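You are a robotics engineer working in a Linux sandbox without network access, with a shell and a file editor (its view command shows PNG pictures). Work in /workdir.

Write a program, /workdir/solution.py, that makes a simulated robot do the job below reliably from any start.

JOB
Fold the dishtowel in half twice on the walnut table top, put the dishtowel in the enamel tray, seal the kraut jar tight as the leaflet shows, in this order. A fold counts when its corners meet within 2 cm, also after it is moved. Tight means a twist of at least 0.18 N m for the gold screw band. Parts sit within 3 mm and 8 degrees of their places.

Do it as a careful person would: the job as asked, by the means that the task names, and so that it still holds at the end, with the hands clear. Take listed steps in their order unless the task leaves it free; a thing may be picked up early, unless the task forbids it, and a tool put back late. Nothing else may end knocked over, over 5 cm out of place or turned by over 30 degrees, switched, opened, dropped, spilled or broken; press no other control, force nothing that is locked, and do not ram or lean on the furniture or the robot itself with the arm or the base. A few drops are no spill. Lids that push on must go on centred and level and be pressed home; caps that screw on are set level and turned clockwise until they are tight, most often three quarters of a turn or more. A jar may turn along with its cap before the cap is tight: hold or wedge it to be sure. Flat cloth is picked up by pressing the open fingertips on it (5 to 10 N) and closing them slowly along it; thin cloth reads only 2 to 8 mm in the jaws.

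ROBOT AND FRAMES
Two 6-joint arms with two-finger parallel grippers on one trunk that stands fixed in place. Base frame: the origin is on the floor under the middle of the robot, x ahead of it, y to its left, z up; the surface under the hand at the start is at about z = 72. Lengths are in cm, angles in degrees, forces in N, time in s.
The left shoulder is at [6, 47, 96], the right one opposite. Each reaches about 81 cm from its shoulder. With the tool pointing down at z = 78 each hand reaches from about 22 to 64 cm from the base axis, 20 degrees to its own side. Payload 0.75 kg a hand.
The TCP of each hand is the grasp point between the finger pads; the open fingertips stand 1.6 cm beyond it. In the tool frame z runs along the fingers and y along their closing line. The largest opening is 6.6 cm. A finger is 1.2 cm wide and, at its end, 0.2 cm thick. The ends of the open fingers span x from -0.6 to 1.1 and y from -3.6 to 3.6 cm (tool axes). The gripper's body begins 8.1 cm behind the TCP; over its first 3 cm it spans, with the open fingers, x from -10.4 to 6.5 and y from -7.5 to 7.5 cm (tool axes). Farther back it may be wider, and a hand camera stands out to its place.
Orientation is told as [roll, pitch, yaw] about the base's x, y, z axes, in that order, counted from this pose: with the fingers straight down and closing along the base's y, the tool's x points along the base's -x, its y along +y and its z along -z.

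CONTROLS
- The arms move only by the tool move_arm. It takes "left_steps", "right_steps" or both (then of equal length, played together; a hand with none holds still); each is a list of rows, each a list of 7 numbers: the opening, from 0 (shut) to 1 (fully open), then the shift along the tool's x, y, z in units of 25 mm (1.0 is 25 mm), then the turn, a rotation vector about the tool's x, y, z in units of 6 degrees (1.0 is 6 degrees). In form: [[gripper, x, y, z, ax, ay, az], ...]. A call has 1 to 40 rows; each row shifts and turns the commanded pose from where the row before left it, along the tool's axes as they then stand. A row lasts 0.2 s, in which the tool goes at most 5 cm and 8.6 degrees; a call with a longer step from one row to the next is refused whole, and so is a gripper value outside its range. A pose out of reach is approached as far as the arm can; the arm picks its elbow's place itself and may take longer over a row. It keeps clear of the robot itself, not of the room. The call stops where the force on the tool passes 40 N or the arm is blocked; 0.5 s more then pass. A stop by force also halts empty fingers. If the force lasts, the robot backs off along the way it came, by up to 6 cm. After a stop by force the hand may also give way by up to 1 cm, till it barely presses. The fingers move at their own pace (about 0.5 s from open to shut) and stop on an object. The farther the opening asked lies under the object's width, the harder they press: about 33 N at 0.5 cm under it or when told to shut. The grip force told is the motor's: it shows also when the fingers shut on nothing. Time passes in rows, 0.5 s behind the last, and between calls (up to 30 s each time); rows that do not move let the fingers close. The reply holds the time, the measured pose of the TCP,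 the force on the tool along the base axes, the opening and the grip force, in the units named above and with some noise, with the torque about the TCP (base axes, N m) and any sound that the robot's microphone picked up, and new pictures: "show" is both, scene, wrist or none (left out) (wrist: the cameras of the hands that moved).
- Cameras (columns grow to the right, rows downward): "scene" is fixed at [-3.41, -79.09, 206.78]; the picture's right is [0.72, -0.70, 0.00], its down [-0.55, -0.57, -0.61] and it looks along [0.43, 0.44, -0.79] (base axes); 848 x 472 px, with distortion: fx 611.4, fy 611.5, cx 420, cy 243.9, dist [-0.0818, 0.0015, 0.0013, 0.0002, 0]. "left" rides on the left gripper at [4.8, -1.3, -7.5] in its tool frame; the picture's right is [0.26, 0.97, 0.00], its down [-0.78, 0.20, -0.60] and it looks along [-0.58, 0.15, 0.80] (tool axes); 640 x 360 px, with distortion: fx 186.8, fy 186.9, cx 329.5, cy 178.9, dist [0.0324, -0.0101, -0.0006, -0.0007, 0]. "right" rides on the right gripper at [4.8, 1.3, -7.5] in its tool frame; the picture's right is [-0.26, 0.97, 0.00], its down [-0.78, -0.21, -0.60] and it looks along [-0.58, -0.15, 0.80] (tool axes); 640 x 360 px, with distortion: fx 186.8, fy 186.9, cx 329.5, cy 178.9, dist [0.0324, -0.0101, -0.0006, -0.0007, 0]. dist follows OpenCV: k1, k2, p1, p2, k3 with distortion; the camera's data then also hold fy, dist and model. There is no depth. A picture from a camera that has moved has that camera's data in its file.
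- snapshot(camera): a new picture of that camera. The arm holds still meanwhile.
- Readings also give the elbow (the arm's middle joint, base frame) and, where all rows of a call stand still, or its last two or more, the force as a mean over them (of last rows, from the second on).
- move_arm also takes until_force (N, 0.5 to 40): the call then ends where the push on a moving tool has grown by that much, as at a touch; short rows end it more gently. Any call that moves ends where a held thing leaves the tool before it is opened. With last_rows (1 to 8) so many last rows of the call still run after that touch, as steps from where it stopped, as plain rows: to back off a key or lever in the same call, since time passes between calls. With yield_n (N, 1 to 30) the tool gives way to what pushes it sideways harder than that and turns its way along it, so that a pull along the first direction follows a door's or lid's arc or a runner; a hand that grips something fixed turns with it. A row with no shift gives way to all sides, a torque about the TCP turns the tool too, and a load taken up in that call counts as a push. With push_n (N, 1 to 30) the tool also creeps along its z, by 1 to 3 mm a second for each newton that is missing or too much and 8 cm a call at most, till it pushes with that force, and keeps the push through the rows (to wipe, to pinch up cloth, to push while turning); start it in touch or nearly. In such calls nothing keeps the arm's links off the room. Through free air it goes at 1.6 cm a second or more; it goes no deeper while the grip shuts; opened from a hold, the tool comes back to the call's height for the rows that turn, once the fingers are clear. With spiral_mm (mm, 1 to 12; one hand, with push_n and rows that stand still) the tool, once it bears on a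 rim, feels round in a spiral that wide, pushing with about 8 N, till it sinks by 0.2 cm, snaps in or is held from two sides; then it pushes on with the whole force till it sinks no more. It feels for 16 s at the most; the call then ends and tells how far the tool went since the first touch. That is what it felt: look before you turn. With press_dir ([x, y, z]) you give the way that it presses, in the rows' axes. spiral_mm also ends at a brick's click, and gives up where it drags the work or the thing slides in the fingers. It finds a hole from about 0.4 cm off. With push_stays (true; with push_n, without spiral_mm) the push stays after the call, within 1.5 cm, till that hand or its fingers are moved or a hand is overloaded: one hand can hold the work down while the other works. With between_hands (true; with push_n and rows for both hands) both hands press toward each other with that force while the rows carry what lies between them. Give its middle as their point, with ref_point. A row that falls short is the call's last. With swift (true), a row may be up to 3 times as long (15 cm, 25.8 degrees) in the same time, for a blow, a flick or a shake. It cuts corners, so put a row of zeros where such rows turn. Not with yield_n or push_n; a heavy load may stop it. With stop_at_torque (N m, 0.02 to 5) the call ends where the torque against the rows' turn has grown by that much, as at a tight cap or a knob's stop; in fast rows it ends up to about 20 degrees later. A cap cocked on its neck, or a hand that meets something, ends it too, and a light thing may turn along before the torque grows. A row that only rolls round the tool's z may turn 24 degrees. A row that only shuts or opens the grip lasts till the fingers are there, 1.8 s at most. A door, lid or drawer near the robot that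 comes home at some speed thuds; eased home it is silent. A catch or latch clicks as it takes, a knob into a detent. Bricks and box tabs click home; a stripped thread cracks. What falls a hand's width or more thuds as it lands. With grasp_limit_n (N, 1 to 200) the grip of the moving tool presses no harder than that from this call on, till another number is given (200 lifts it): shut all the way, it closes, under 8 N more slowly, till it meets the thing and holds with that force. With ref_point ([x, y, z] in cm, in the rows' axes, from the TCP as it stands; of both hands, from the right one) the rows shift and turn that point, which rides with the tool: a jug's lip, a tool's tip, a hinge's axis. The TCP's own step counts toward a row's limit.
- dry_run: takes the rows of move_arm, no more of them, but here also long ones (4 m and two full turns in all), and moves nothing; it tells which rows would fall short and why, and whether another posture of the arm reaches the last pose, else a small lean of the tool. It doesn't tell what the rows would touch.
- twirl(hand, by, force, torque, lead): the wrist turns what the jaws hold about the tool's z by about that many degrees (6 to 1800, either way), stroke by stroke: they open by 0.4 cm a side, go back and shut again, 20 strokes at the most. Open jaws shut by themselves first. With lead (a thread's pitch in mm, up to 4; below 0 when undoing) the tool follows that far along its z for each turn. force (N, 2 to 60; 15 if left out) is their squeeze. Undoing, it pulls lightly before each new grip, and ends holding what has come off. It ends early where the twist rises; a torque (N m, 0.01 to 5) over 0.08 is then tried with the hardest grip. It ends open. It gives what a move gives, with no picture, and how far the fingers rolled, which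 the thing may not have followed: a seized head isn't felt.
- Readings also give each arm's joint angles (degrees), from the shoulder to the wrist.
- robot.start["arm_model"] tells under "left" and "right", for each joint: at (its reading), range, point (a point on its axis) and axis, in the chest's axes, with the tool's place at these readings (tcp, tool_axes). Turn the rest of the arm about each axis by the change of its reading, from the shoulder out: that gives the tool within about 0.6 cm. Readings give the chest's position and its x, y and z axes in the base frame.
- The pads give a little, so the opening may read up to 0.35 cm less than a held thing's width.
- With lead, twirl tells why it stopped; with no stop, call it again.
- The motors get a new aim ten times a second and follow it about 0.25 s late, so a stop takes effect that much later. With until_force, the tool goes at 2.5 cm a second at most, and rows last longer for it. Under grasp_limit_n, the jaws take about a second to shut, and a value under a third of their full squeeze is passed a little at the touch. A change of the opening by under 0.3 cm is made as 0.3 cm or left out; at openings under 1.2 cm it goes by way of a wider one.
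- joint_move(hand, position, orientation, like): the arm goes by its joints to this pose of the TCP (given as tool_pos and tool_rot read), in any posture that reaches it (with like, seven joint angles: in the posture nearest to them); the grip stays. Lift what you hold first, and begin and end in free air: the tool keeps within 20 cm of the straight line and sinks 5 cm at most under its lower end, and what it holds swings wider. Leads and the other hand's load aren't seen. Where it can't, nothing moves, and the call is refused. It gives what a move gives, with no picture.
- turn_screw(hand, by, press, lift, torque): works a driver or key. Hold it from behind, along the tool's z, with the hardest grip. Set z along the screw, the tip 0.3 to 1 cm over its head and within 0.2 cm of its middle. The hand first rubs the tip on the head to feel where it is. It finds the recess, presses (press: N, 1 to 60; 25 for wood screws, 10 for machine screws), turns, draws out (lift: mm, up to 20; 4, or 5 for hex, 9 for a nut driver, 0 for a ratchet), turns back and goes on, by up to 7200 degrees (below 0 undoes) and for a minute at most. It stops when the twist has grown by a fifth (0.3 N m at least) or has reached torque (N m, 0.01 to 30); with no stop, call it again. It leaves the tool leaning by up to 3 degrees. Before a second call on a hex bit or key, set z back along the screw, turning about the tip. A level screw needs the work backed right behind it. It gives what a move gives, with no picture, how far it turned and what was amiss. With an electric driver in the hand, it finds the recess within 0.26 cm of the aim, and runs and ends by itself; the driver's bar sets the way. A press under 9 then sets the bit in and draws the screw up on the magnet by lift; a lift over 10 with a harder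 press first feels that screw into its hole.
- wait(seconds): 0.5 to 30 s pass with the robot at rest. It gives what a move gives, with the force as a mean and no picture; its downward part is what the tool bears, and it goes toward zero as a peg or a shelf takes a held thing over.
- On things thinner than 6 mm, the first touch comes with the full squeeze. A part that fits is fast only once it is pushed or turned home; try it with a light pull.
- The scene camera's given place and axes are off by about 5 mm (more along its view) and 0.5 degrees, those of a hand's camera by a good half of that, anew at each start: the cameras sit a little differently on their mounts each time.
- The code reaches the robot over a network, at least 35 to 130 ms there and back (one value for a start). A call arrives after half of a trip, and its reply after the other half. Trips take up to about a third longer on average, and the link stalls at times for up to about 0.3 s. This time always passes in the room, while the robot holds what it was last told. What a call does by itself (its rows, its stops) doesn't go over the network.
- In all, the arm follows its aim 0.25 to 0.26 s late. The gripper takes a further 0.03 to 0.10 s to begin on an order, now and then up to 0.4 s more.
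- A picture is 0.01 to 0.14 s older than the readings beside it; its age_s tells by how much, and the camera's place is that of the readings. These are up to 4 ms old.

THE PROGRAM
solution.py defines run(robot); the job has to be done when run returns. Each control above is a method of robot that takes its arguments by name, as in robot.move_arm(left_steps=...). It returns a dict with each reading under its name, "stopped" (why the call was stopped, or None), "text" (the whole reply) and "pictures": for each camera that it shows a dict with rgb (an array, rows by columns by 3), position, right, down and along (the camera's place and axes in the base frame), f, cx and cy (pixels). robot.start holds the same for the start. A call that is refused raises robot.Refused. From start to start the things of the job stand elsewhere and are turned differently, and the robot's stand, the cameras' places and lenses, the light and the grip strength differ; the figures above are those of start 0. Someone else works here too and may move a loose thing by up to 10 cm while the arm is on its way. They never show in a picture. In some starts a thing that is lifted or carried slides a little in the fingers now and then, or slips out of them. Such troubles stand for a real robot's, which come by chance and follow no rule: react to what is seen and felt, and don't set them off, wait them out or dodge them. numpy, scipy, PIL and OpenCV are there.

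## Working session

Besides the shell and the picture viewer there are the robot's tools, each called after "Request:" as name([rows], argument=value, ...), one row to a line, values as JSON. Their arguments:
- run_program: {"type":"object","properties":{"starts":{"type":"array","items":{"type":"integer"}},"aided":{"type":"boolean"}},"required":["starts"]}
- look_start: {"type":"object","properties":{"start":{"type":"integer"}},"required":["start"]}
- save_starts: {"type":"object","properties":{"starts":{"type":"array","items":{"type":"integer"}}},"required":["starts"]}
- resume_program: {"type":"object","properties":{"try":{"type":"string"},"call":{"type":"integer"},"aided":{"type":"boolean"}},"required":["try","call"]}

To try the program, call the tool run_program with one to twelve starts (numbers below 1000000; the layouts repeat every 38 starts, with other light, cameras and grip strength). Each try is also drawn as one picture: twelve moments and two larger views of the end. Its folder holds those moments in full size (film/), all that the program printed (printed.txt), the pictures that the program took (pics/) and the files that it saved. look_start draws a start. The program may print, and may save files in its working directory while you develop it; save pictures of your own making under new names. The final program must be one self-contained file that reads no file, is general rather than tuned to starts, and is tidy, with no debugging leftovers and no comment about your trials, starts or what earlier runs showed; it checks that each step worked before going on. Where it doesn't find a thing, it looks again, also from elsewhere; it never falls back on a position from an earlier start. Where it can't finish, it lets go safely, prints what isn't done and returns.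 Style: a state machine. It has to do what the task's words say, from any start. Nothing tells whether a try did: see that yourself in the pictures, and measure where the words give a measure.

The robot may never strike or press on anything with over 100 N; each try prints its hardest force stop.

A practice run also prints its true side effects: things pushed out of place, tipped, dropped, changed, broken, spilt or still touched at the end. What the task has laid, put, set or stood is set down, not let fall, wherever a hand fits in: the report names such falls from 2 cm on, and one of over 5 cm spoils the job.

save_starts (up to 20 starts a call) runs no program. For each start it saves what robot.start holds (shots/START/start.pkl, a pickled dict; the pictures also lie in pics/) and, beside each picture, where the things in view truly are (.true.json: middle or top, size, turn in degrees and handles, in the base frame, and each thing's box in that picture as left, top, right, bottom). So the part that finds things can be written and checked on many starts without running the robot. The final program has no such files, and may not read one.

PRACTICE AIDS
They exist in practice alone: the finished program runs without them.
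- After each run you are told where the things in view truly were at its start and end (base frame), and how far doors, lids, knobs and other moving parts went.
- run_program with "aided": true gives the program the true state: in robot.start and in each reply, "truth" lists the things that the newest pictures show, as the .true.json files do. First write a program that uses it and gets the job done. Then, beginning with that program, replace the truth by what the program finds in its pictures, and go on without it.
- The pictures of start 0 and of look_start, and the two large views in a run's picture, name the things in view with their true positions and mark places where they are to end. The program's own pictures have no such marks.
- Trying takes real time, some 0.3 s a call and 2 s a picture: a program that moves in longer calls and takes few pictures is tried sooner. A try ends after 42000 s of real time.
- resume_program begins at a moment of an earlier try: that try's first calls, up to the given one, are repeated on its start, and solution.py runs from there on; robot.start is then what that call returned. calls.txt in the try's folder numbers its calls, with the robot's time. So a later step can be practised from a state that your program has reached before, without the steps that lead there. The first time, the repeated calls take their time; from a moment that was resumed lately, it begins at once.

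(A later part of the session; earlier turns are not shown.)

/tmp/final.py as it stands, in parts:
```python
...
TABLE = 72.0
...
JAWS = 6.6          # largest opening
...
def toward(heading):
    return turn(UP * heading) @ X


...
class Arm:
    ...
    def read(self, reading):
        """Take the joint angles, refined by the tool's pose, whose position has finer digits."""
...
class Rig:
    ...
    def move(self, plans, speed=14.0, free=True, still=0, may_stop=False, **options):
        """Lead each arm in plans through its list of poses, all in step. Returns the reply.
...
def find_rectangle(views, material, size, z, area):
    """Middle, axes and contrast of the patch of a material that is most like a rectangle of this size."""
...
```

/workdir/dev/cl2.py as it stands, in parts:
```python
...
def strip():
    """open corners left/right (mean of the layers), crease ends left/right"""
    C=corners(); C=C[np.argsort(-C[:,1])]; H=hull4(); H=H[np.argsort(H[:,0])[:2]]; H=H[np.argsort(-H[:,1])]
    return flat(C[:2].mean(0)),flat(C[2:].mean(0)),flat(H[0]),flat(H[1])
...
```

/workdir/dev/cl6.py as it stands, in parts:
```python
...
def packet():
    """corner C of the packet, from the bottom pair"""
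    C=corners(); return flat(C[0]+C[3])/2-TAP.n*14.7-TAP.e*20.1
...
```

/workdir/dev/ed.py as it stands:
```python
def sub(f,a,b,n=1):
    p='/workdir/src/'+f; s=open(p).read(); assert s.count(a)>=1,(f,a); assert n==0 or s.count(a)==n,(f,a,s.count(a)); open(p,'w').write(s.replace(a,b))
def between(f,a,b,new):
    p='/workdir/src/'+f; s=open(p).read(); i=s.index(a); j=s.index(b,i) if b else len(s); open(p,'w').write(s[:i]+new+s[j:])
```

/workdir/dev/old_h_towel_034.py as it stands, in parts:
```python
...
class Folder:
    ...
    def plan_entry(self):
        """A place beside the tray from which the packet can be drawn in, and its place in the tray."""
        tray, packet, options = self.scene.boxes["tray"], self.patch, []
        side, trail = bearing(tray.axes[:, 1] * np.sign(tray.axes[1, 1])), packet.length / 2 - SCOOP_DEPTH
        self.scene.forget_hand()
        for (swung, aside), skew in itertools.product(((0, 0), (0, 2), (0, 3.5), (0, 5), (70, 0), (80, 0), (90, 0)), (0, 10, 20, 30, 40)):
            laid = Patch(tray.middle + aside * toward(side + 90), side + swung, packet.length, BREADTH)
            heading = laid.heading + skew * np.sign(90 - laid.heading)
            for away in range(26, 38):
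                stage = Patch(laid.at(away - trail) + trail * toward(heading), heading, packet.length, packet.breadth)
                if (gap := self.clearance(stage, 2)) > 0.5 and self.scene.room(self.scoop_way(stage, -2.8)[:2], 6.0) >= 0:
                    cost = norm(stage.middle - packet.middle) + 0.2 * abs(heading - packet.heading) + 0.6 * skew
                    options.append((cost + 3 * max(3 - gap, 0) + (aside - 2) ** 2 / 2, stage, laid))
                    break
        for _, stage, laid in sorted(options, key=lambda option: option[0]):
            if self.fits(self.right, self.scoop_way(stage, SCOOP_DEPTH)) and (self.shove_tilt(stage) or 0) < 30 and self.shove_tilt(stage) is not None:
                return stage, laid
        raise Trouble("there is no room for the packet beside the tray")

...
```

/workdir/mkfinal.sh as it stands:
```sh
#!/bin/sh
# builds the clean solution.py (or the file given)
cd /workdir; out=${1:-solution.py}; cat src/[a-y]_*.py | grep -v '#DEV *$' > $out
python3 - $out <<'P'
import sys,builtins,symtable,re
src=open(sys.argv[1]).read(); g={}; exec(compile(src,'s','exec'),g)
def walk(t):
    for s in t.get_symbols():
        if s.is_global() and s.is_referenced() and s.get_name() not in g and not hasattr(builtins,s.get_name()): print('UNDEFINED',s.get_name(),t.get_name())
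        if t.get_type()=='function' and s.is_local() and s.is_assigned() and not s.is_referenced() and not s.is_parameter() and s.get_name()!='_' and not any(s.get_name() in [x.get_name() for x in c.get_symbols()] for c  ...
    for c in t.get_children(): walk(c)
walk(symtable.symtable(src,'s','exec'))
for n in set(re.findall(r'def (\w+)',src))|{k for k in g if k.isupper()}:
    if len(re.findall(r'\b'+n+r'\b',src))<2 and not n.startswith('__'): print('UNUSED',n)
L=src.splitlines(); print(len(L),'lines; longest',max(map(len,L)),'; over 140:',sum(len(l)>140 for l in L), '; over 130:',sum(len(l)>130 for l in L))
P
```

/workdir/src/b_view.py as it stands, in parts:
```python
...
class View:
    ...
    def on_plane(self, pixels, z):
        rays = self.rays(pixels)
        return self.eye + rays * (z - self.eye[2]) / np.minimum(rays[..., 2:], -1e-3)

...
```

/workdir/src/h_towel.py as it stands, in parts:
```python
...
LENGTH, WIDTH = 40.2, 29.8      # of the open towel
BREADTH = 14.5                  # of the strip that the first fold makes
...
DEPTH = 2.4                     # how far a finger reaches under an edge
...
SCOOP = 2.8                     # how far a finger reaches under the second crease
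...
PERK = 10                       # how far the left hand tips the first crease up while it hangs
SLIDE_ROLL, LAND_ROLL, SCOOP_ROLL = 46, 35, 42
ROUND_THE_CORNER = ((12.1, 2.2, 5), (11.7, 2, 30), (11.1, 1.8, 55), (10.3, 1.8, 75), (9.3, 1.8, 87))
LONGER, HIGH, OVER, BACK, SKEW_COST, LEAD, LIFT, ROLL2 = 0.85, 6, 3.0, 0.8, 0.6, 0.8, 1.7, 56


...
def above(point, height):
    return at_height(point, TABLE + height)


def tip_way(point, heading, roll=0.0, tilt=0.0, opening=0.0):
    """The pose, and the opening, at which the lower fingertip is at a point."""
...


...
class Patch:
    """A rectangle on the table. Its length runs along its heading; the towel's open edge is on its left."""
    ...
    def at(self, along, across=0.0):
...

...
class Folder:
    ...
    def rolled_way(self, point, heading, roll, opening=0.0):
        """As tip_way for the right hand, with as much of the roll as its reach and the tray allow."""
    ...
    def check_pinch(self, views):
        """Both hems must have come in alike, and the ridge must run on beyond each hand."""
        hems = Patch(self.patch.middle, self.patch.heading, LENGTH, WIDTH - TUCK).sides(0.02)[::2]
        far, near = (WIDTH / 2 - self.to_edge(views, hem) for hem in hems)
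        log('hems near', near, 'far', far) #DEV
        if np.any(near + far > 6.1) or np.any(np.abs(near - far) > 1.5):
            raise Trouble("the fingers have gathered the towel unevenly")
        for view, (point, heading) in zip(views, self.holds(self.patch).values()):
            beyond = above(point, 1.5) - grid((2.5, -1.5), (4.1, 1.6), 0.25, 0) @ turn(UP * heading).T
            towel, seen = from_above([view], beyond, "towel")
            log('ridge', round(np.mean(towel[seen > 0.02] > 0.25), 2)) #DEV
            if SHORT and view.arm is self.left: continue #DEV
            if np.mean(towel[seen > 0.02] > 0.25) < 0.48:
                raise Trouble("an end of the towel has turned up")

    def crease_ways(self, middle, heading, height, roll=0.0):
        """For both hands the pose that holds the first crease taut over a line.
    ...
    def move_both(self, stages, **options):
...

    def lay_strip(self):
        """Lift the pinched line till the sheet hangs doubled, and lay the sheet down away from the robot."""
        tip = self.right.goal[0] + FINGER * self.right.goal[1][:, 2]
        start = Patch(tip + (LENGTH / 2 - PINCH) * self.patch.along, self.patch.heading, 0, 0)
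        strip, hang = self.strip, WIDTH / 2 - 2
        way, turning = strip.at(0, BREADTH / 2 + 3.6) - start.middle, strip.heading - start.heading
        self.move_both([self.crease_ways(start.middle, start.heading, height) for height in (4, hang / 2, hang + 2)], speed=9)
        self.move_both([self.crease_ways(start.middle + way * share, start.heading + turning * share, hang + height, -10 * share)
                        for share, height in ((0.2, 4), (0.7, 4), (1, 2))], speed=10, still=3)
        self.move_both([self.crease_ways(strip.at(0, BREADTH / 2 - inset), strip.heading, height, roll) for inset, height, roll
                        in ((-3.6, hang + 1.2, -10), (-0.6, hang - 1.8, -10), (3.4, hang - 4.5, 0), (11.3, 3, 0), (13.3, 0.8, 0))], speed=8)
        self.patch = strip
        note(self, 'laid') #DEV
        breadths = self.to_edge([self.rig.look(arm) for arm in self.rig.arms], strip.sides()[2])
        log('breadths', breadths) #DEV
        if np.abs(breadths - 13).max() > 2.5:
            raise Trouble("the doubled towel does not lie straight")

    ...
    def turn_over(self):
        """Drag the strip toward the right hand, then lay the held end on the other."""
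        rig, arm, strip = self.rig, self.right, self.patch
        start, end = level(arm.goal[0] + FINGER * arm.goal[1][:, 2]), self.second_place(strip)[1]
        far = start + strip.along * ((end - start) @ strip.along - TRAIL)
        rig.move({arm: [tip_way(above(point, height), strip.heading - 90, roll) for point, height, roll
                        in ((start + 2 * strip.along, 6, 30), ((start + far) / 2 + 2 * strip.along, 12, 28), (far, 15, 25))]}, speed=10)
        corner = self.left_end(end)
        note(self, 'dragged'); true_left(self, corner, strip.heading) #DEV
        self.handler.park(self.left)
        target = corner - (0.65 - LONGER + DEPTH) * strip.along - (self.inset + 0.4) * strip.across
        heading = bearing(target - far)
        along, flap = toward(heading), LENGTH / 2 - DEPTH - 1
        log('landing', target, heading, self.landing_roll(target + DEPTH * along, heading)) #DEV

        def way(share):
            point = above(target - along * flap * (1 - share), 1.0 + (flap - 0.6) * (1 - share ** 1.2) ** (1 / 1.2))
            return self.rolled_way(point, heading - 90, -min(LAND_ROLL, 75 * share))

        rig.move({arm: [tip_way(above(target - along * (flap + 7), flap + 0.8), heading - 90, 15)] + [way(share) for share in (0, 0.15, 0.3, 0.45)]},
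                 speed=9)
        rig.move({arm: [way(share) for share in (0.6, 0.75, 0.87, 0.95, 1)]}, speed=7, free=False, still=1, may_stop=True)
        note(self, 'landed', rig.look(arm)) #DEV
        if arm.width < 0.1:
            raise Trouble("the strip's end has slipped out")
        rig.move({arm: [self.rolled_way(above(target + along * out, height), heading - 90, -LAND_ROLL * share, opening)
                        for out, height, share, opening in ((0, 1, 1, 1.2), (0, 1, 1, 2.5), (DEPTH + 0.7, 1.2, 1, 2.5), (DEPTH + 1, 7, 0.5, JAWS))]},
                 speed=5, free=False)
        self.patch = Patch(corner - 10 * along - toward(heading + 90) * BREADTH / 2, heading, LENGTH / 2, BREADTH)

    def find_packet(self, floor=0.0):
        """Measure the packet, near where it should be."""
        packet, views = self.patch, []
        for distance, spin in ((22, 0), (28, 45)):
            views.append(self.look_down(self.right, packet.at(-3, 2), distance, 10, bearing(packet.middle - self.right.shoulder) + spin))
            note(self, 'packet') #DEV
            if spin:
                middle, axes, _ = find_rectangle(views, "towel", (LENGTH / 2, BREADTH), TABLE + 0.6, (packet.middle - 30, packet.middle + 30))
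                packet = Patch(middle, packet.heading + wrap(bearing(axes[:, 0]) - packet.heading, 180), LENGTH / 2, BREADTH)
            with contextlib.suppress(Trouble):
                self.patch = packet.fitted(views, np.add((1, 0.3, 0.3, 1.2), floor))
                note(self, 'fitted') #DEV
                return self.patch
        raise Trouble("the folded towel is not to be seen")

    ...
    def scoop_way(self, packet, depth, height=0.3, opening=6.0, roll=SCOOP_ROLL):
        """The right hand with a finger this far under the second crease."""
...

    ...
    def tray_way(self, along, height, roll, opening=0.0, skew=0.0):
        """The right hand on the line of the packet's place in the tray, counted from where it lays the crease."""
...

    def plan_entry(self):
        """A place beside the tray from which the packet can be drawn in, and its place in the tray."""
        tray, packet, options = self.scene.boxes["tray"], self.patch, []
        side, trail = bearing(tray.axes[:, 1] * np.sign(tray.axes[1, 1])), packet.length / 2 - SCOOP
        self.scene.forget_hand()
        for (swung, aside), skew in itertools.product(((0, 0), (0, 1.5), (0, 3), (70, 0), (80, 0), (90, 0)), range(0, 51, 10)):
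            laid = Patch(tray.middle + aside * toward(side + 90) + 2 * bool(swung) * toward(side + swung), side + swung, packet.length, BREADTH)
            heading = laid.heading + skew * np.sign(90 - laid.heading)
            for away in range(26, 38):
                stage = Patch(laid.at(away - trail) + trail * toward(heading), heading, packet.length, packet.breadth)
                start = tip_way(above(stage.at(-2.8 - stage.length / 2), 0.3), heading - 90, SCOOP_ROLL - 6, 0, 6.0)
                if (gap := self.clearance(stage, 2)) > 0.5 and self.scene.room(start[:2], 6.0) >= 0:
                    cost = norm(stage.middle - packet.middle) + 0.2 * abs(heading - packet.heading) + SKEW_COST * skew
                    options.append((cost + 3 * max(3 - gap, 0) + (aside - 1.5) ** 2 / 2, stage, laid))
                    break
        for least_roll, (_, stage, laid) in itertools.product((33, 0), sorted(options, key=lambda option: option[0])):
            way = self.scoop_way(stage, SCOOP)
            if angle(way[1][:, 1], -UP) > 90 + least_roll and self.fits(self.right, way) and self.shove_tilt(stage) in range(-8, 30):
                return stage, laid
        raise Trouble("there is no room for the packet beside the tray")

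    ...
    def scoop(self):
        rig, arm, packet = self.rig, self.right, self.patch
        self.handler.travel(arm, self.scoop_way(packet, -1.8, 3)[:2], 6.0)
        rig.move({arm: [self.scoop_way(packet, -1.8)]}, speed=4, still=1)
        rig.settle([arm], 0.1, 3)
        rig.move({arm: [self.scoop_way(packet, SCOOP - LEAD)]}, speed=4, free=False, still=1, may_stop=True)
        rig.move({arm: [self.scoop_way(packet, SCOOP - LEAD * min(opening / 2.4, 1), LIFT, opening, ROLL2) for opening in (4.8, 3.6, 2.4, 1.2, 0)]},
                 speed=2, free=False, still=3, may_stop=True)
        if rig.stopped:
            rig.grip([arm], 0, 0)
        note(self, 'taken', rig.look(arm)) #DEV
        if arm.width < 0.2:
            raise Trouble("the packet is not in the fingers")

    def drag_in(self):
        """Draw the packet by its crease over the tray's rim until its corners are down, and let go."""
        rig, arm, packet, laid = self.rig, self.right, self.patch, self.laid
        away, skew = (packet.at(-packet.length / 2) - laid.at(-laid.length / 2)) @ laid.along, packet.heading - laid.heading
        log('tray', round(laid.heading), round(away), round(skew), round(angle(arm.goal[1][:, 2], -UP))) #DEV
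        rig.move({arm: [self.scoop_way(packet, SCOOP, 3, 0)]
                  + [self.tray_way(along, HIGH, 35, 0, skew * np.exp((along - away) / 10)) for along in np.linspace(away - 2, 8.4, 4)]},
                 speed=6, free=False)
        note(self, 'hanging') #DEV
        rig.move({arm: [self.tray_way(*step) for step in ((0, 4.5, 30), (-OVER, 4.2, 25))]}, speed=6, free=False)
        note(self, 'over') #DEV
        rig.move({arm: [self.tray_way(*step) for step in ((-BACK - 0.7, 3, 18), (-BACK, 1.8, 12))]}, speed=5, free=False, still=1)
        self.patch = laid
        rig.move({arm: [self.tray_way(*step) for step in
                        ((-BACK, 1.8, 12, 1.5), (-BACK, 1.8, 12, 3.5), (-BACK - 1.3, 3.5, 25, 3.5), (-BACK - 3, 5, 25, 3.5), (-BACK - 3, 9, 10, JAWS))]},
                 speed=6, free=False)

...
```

```bash
cd /workdir; cp -r src bak_045; sed -n 86,96p src/b_view.py; python3 - <<'P'
exec(open('/workdir/dev/ed.py').read())
f='h_towel.py'
sub(f,'''SLIDE_ROLL, LAND_ROLL, SCOOP_ROLL = 46, 35, 42
ROUND_THE_CORNER = ((12.1, 2.2, 5), (11.7, 2, 30), (11.1, 1.8, 55), (10.3, 1.8, 75), (9.3, 1.8, 87))
LONGER, HIGH, OVER, BACK, SKEW_COST, LEAD, LIFT, ROLL2 = 0.85, 6, 3.0, 0.8, 0.6, 0.8, 1.7, 56
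''','''SLIDE_ROLL, LAND_ROLL, SCOOP_ROLL, CLASP_ROLL = 46, 35, 42, 56      # how far the right hand is rolled over

# The way of the finger under the strip: distance from the open edge, depth under the end, and swing of the hand.
ROUND_THE_CORNER = ((12.1, 2.2, 5), (11.7, 2, 30), (11.1, 1.8, 55), (10.3, 1.8, 75), (9.3, 1.8, 87))
# The way of the hand that leaves the packet in the tray: place along the packet, height, roll and opening.
OUT_OF_THE_TRAY = ((-0.8, 1.8, 12, 1.5), (-0.8, 1.8, 12, 3.5), (-2.1, 3.5, 25, 3.5), (-3.8, 5, 25, 3.5), (-3.8, 9, 10, JAWS))
''')
sub(f,"corner - (0.65 - LONGER + DEPTH) * strip.along","corner - (DEPTH - 0.2) * strip.along")
sub(f,"+ SKEW_COST * skew","+ 0.6 * skew")
sub(f,'''        rig.move({arm: [self.scoop_way(packet, SCOOP - LEAD)]}, speed=4, free=False, still=1, may_stop=True)
        rig.move({arm: [self.scoop_way(packet, SCOOP - LEAD * min(opening / 2.4, 1), LIFT, opening, ROLL2) for opening in (4.8, 3.6, 2.4, 1.2, 0)]},
                 speed=2, free=False, still=3, may_stop=True)
''','''        rig.move({arm: [self.scoop_way(packet, SCOOP - 0.8)]}, speed=4, free=False, still=1, may_stop=True)
        clasping = [self.scoop_way(packet, SCOOP - min(opening / 3, 0.8), 1.7, opening, CLASP_ROLL) for opening in (4.8, 3.6, 2.4, 1.2, 0)]
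        rig.move({arm: clasping}, speed=2, free=False, still=3, may_stop=True)
''')
sub(f,"self.tray_way(along, HIGH, 35,","self.tray_way(along, 6, 35,")
sub(f,"(-OVER, 4.2, 25)","(-3, 4.2, 25)")
sub(f,"((-BACK - 0.7, 3, 18), (-BACK, 1.8, 12))","((-1.5, 3, 18), (-0.8, 1.8, 12))")
sub(f,'''        rig.move({arm: [self.tray_way(*step) for step in
                        ((-BACK, 1.8, 12, 1.5), (-BACK, 1.8, 12, 3.5), (-BACK - 1.3, 3.5, 25, 3.5), (-BACK - 3, 5, 25, 3.5), (-BACK - 3, 9, 10, JAWS))]},
                 speed=6, free=False)
''','''        rig.move({arm: [self.tray_way(*step) for step in OUT_OF_THE_TRAY]}, speed=6, free=False)
''')
sub(f,'''        rig.move({arm: [tip_way(above(target - along * (flap + 7), flap + 0.8), heading - 90, 15)] + [way(share) for share in (0, 0.15, 0.3, 0.45)]},
                 speed=9)
''','''        upright = tip_way(above(target - along * (flap + 7), flap + 0.8), heading - 90, 15)
        rig.move({arm: [upright] + [way(share) for share in (0, 0.15, 0.3, 0.45)]}, speed=9)
''')
sub(f,'''        rig.move({arm: [self.rolled_way(above(target + along * out, height), heading - 90, -LAND_ROLL * share, opening)
                        for out, height, share, opening in ((0, 1, 1, 1.2), (0, 1, 1, 2.5), (DEPTH + 0.7, 1.2, 1, 2.5), (DEPTH + 1, 7, 0.5, JAWS))]},
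                 speed=5, free=False)
''','''        leaving = (0, 1, 1, 1.2), (0, 1, 1, 2.5), (DEPTH + 0.7, 1.2, 1, 2.5), (DEPTH + 1, 7, 0.5, JAWS)
        rig.move({arm: [self.rolled_way(above(target + along * out, height), heading - 90, -LAND_ROLL * share, opening)
                        for out, height, share, opening in leaving]}, speed=5, free=False)
''')
sub(f,'''                middle, axes, _ = find_rectangle(views, "towel", (LENGTH / 2, BREADTH), TABLE + 0.6, (packet.middle - 30, packet.middle + 30))
''','''                area = packet.middle - 30, packet.middle + 30
                middle, axes, _ = find_rectangle(views, "towel", (LENGTH / 2, BREADTH), TABLE + 0.6, area)
''')
sub(f,'''            laid = Patch(tray.middle + aside * toward(side + 90) + 2 * bool(swung) * toward(side + swung), side + swung, packet.length, BREADTH)
''','''            middle = tray.middle + aside * toward(side + 90) + 2 * bool(swung) * toward(side + swung)
            laid = Patch(middle, side + swung, packet.length, BREADTH)
''')
sub(f,'''        self.move_both([self.crease_ways(strip.at(0, BREADTH / 2 - inset), strip.heading, height, roll) for inset, height, roll
                        in ((-3.6, hang + 1.2, -10), (-0.6, hang - 1.8, -10), (3.4, hang - 4.5, 0), (11.3, 3, 0), (13.3, 0.8, 0))], speed=8)
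''','''        laying = (-3.6, hang + 1.2, -10), (-0.6, hang - 1.8, -10), (3.4, hang - 4.5, 0), (11.3, 3, 0), (13.3, 0.8, 0)
        self.move_both([self.crease_ways(strip.at(0, BREADTH / 2 - inset), strip.heading, height, roll) for inset, height, roll in laying],
                       speed=8)
''')
sub(f,"            if SHORT and view.arm is self.left: continue #DEV\n","")
P
grep -n "def on_plane" -A6 src/b_view.py; grep -n on_plane dev/*.py | head
```

```text
        flat = cv2.undistortPointsIter(pixels.reshape(-1, 1, 2), self.lens, self.distortion,
                                       None, None, (3, 20, 1e-6)).reshape(pixels.shape)
        return unit(np.concatenate([flat, np.ones_like(flat[..., :1])], -1) @ self.axes.T)

    def on_plane(self, pixels, z):
        rays = self.rays(pixels)
        return self.eye + rays * (z - self.eye[2]) / np.minimum(rays[..., 2:], -1e-3)

    def shows(self, pixels, margin=2):
        column, row = np.moveaxis(np.clip(pixels, 0, self.size - 1).astype(int), -1, 0)
        return np.all((pixels > margin) & (pixels < self.size - 1 - margin), -1) & (self.open[row, column] > 0)
90:    def on_plane(self, pixels, z):
91-        rays = self.rays(pixels)
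92-        return self.eye + rays * (z - self.eye[2]) / np.minimum(rays[..., 2:], -1e-3)
93-
94-    def shows(self, pixels, margin=2):
95-        column, row = np.moveaxis(np.clip(pixels, 0, self.size - 1).astype(int), -1, 0)
96-        return np.all((pixels > margin) & (pixels < self.size - 1 - margin), -1) & (self.open[row, column] > 0)
dev/sol_036.py:404:    def on_plane(self, pixels, z):
dev/vis0.py:20:    def on_plane(s,uv,z):
```

```bash
cd /workdir; python3 - <<'P'
exec(open('/workdir/dev/ed.py').read())
sub('b_view.py','''    def on_plane(self, pixels, z):
        rays = self.rays(pixels)
        return self.eye + rays * (z - self.eye[2]) / np.minimum(rays[..., 2:], -1e-3)

''','')
P
diff bak_045/h_towel.py src/h_towel.py | head -90; ./mk.sh z2 p1; cd dev; OMP_NUM_THREADS=1 timeout 200 python3 mockj.py "[23,24]" | tail -20; cd ..; ./mkfinal.sh; grep -n "log(\|note(\|DEV\|POP\|truth" solution.py | head
```

```text
15c15,17
< SLIDE_ROLL, LAND_ROLL, SCOOP_ROLL = 46, 35, 42
---
> SLIDE_ROLL, LAND_ROLL, SCOOP_ROLL, CLASP_ROLL = 46, 35, 42, 56      # how far the right hand is rolled over
> 
> # The way of the finger under the strip: distance from the open edge, depth under the end, and swing of the hand.
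17c19,20
< LONGER, HIGH, OVER, BACK, SKEW_COST, LEAD, LIFT, ROLL2 = 0.85, 6, 3.0, 0.8, 0.6, 0.8, 1.7, 56
---
> # The way of the hand that leaves the packet in the tray: place along the packet, height, roll and opening.
> OUT_OF_THE_TRAY = ((-0.8, 1.8, 12, 1.5), (-0.8, 1.8, 12, 3.5), (-2.1, 3.5, 25, 3.5), (-3.8, 5, 25, 3.5), (-3.8, 9, 10, JAWS))
337d339
<             if SHORT and view.arm is self.left: continue #DEV
367,368c369,371
<         self.move_both([self.crease_ways(strip.at(0, BREADTH / 2 - inset), strip.heading, height, roll) for inset, height, roll
<                         in ((-3.6, hang + 1.2, -10), (-0.6, hang - 1.8, -10), (3.4, hang - 4.5, 0), (11.3, 3, 0), (13.3, 0.8, 0))], speed=8)
---
>         laying = (-3.6, hang + 1.2, -10), (-0.6, hang - 1.8, -10), (3.4, hang - 4.5, 0), (11.3, 3, 0), (13.3, 0.8, 0)
>         self.move_both([self.crease_ways(strip.at(0, BREADTH / 2 - inset), strip.heading, height, roll) for inset, height, roll in laying],
>                        speed=8)
446c449
<         target = corner - (0.65 - LONGER + DEPTH) * strip.along - (self.inset + 0.4) * strip.across
---
>         target = corner - (DEPTH - 0.2) * strip.along - (self.inset + 0.4) * strip.across
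455,456c458,459
<         rig.move({arm: [tip_way(above(target - along * (flap + 7), flap + 0.8), heading - 90, 15)] + [way(share) for share in (0, 0.15, 0.3, 0.45)]},
<                  speed=9)
---
>         upright = tip_way(above(target - along * (flap + 7), flap + 0.8), heading - 90, 15)
>         rig.move({arm: [upright] + [way(share) for share in (0, 0.15, 0.3, 0.45)]}, speed=9)
460a464
>         leaving = (0, 1, 1, 1.2), (0, 1, 1, 2.5), (DEPTH + 0.7, 1.2, 1, 2.5), (DEPTH + 1, 7, 0.5, JAWS)
462,463c466
<                         for out, height, share, opening in ((0, 1, 1, 1.2), (0, 1, 1, 2.5), (DEPTH + 0.7, 1.2, 1, 2.5), (DEPTH + 1, 7, 0.5, JAWS))]},
<                  speed=5, free=False)
---
>                         for out, height, share, opening in leaving]}, speed=5, free=False)
473c476,477
<                 middle, axes, _ = find_rectangle(views, "towel", (LENGTH / 2, BREADTH), TABLE + 0.6, (packet.middle - 30, packet.middle + 30))
---
>                 area = packet.middle - 30, packet.middle + 30
>                 middle, axes, _ = find_rectangle(views, "towel", (LENGTH / 2, BREADTH), TABLE + 0.6, area)
501c505,506
<             laid = Patch(tray.middle + aside * toward(side + 90) + 2 * bool(swung) * toward(side + swung), side + swung, packet.length, BREADTH)
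---
>             middle = tray.middle + aside * toward(side + 90) + 2 * bool(swung) * toward(side + swung)
>             laid = Patch(middle, side + swung, packet.length, BREADTH)
507c512
<                     cost = norm(stage.middle - packet.middle) + 0.2 * abs(heading - packet.heading) + SKEW_COST * skew
---
>                     cost = norm(stage.middle - packet.middle) + 0.2 * abs(heading - packet.heading) + 0.6 * skew
540,542c545,547
<         rig.move({arm: [self.scoop_way(packet, SCOOP - LEAD)]}, speed=4, free=False, still=1, may_stop=True)
<         rig.move({arm: [self.scoop_way(packet, SCOOP - LEAD * min(opening / 2.4, 1), LIFT, opening, ROLL2) for opening in (4.8, 3.6, 2.4, 1.2, 0)]},
<                  speed=2, free=False, still=3, may_stop=True)
---
>         rig.move({arm: [self.scoop_way(packet, SCOOP - 0.8)]}, speed=4, free=False, still=1, may_stop=True)
>         clasping = [self.scoop_way(packet, SCOOP - min(opening / 3, 0.8), 1.7, opening, CLASP_ROLL) for opening in (4.8, 3.6, 2.4, 1.2, 0)]
>         rig.move({arm: clasping}, speed=2, free=False, still=3, may_stop=True)
555c560
<                   + [self.tray_way(along, HIGH, 35, 0, skew * np.exp((along - away) / 10)) for along in np.linspace(away - 2, 8.4, 4)]},
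---
>                   + [self.tray_way(along, 6, 35, 0, skew * np.exp((along - away) / 10)) for along in np.linspace(away - 2, 8.4, 4)]},
558c563
<         rig.move({arm: [self.tray_way(*step) for step in ((0, 4.5, 30), (-OVER, 4.2, 25))]}, speed=6, free=False)
---
>         rig.move({arm: [self.tray_way(*step) for step in ((0, 4.5, 30), (-3, 4.2, 25))]}, speed=6, free=False)
560c565
<         rig.move({arm: [self.tray_way(*step) for step in ((-BACK - 0.7, 3, 18), (-BACK, 1.8, 12))]}, speed=5, free=False, still=1)
---
>         rig.move({arm: [self.tray_way(*step) for step in ((-1.5, 3, 18), (-0.8, 1.8, 12))]}, speed=5, free=False, still=1)
562,564c567
<         rig.move({arm: [self.tray_way(*step) for step in
<                         ((-BACK, 1.8, 12, 1.5), (-BACK, 1.8, 12, 3.5), (-BACK - 1.3, 3.5, 25, 3.5), (-BACK - 3, 5, 25, 3.5), (-BACK - 3, 9, 10, JAWS))]},
<                  speed=6, free=False)
---
>         rig.move({arm: [self.tray_way(*step) for step in OUT_OF_THE_TRAY]}, speed=6, free=False)
23 ok t555 calls 310 pics 104 cpu 22 jar [40. 11.] bad 0  picks 11 | [0. 0.] [0, 0] [34.   -0.58] 90 3.5 20 | 97 32 0 48 
24 ok t565 calls 310 pics 104 cpu 20 jar [41. 12.] bad 0  picks 11 | [0. 0.] [0, 0] [38.5  -0.17] 90 3.3 29 | 90 32 0 48 
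UNDEFINED z top
UNDEFINED half top
UNDEFINED thick top
UNUSED LOCAL p0 path
UNUSED LOCAL r0 path
UNUSED LOCAL rest path
UNUSED LOCAL spin path
UNUSED LOCAL centre stirring_rows
UNUSED LOCAL colour colour_table
UNUSED LOCAL glares colour_table
UNUSED LOCAL pictures move_and_look
UNUSED LOCAL x survey
UNUSED LOCAL y survey
UNUSED LOCAL z survey
UNUSED LOCAL heading survey
UNUSED LOCAL tilt survey
UNUSED LOCAL roll survey
UNUSED LOCAL z outline_samples
UNUSED LOCAL sight behind
UNUSED LOCAL floors identify
UNUSED LOCAL spots relay
UNUSED LOCAL index jar_route
UNUSED LOCAL merit side_view
UNUSED LOCAL height twist
UNUSED LOCAL side stroke
UNUSED LOCAL inset stroke
UNUSED LOCAL swung stroke
UNUSED LOCAL point to_edge
UNUSED LOCAL along to_edge
UNUSED LOCAL way pinch
UNUSED LOCAL force pinch
UNUSED LOCAL way lay_strip
UNUSED LOCAL turning lay_strip
UNUSED LOCAL way turn_over
UNUSED LOCAL patch genexpr
UNUSED LOCAL skew drag_in
UNUSED LOCAL side look_for_towel
2420 lines; longest 140 ; over 140: 0 ; over 130: 21
330:        level = np.log(rgb + 14.0)
```

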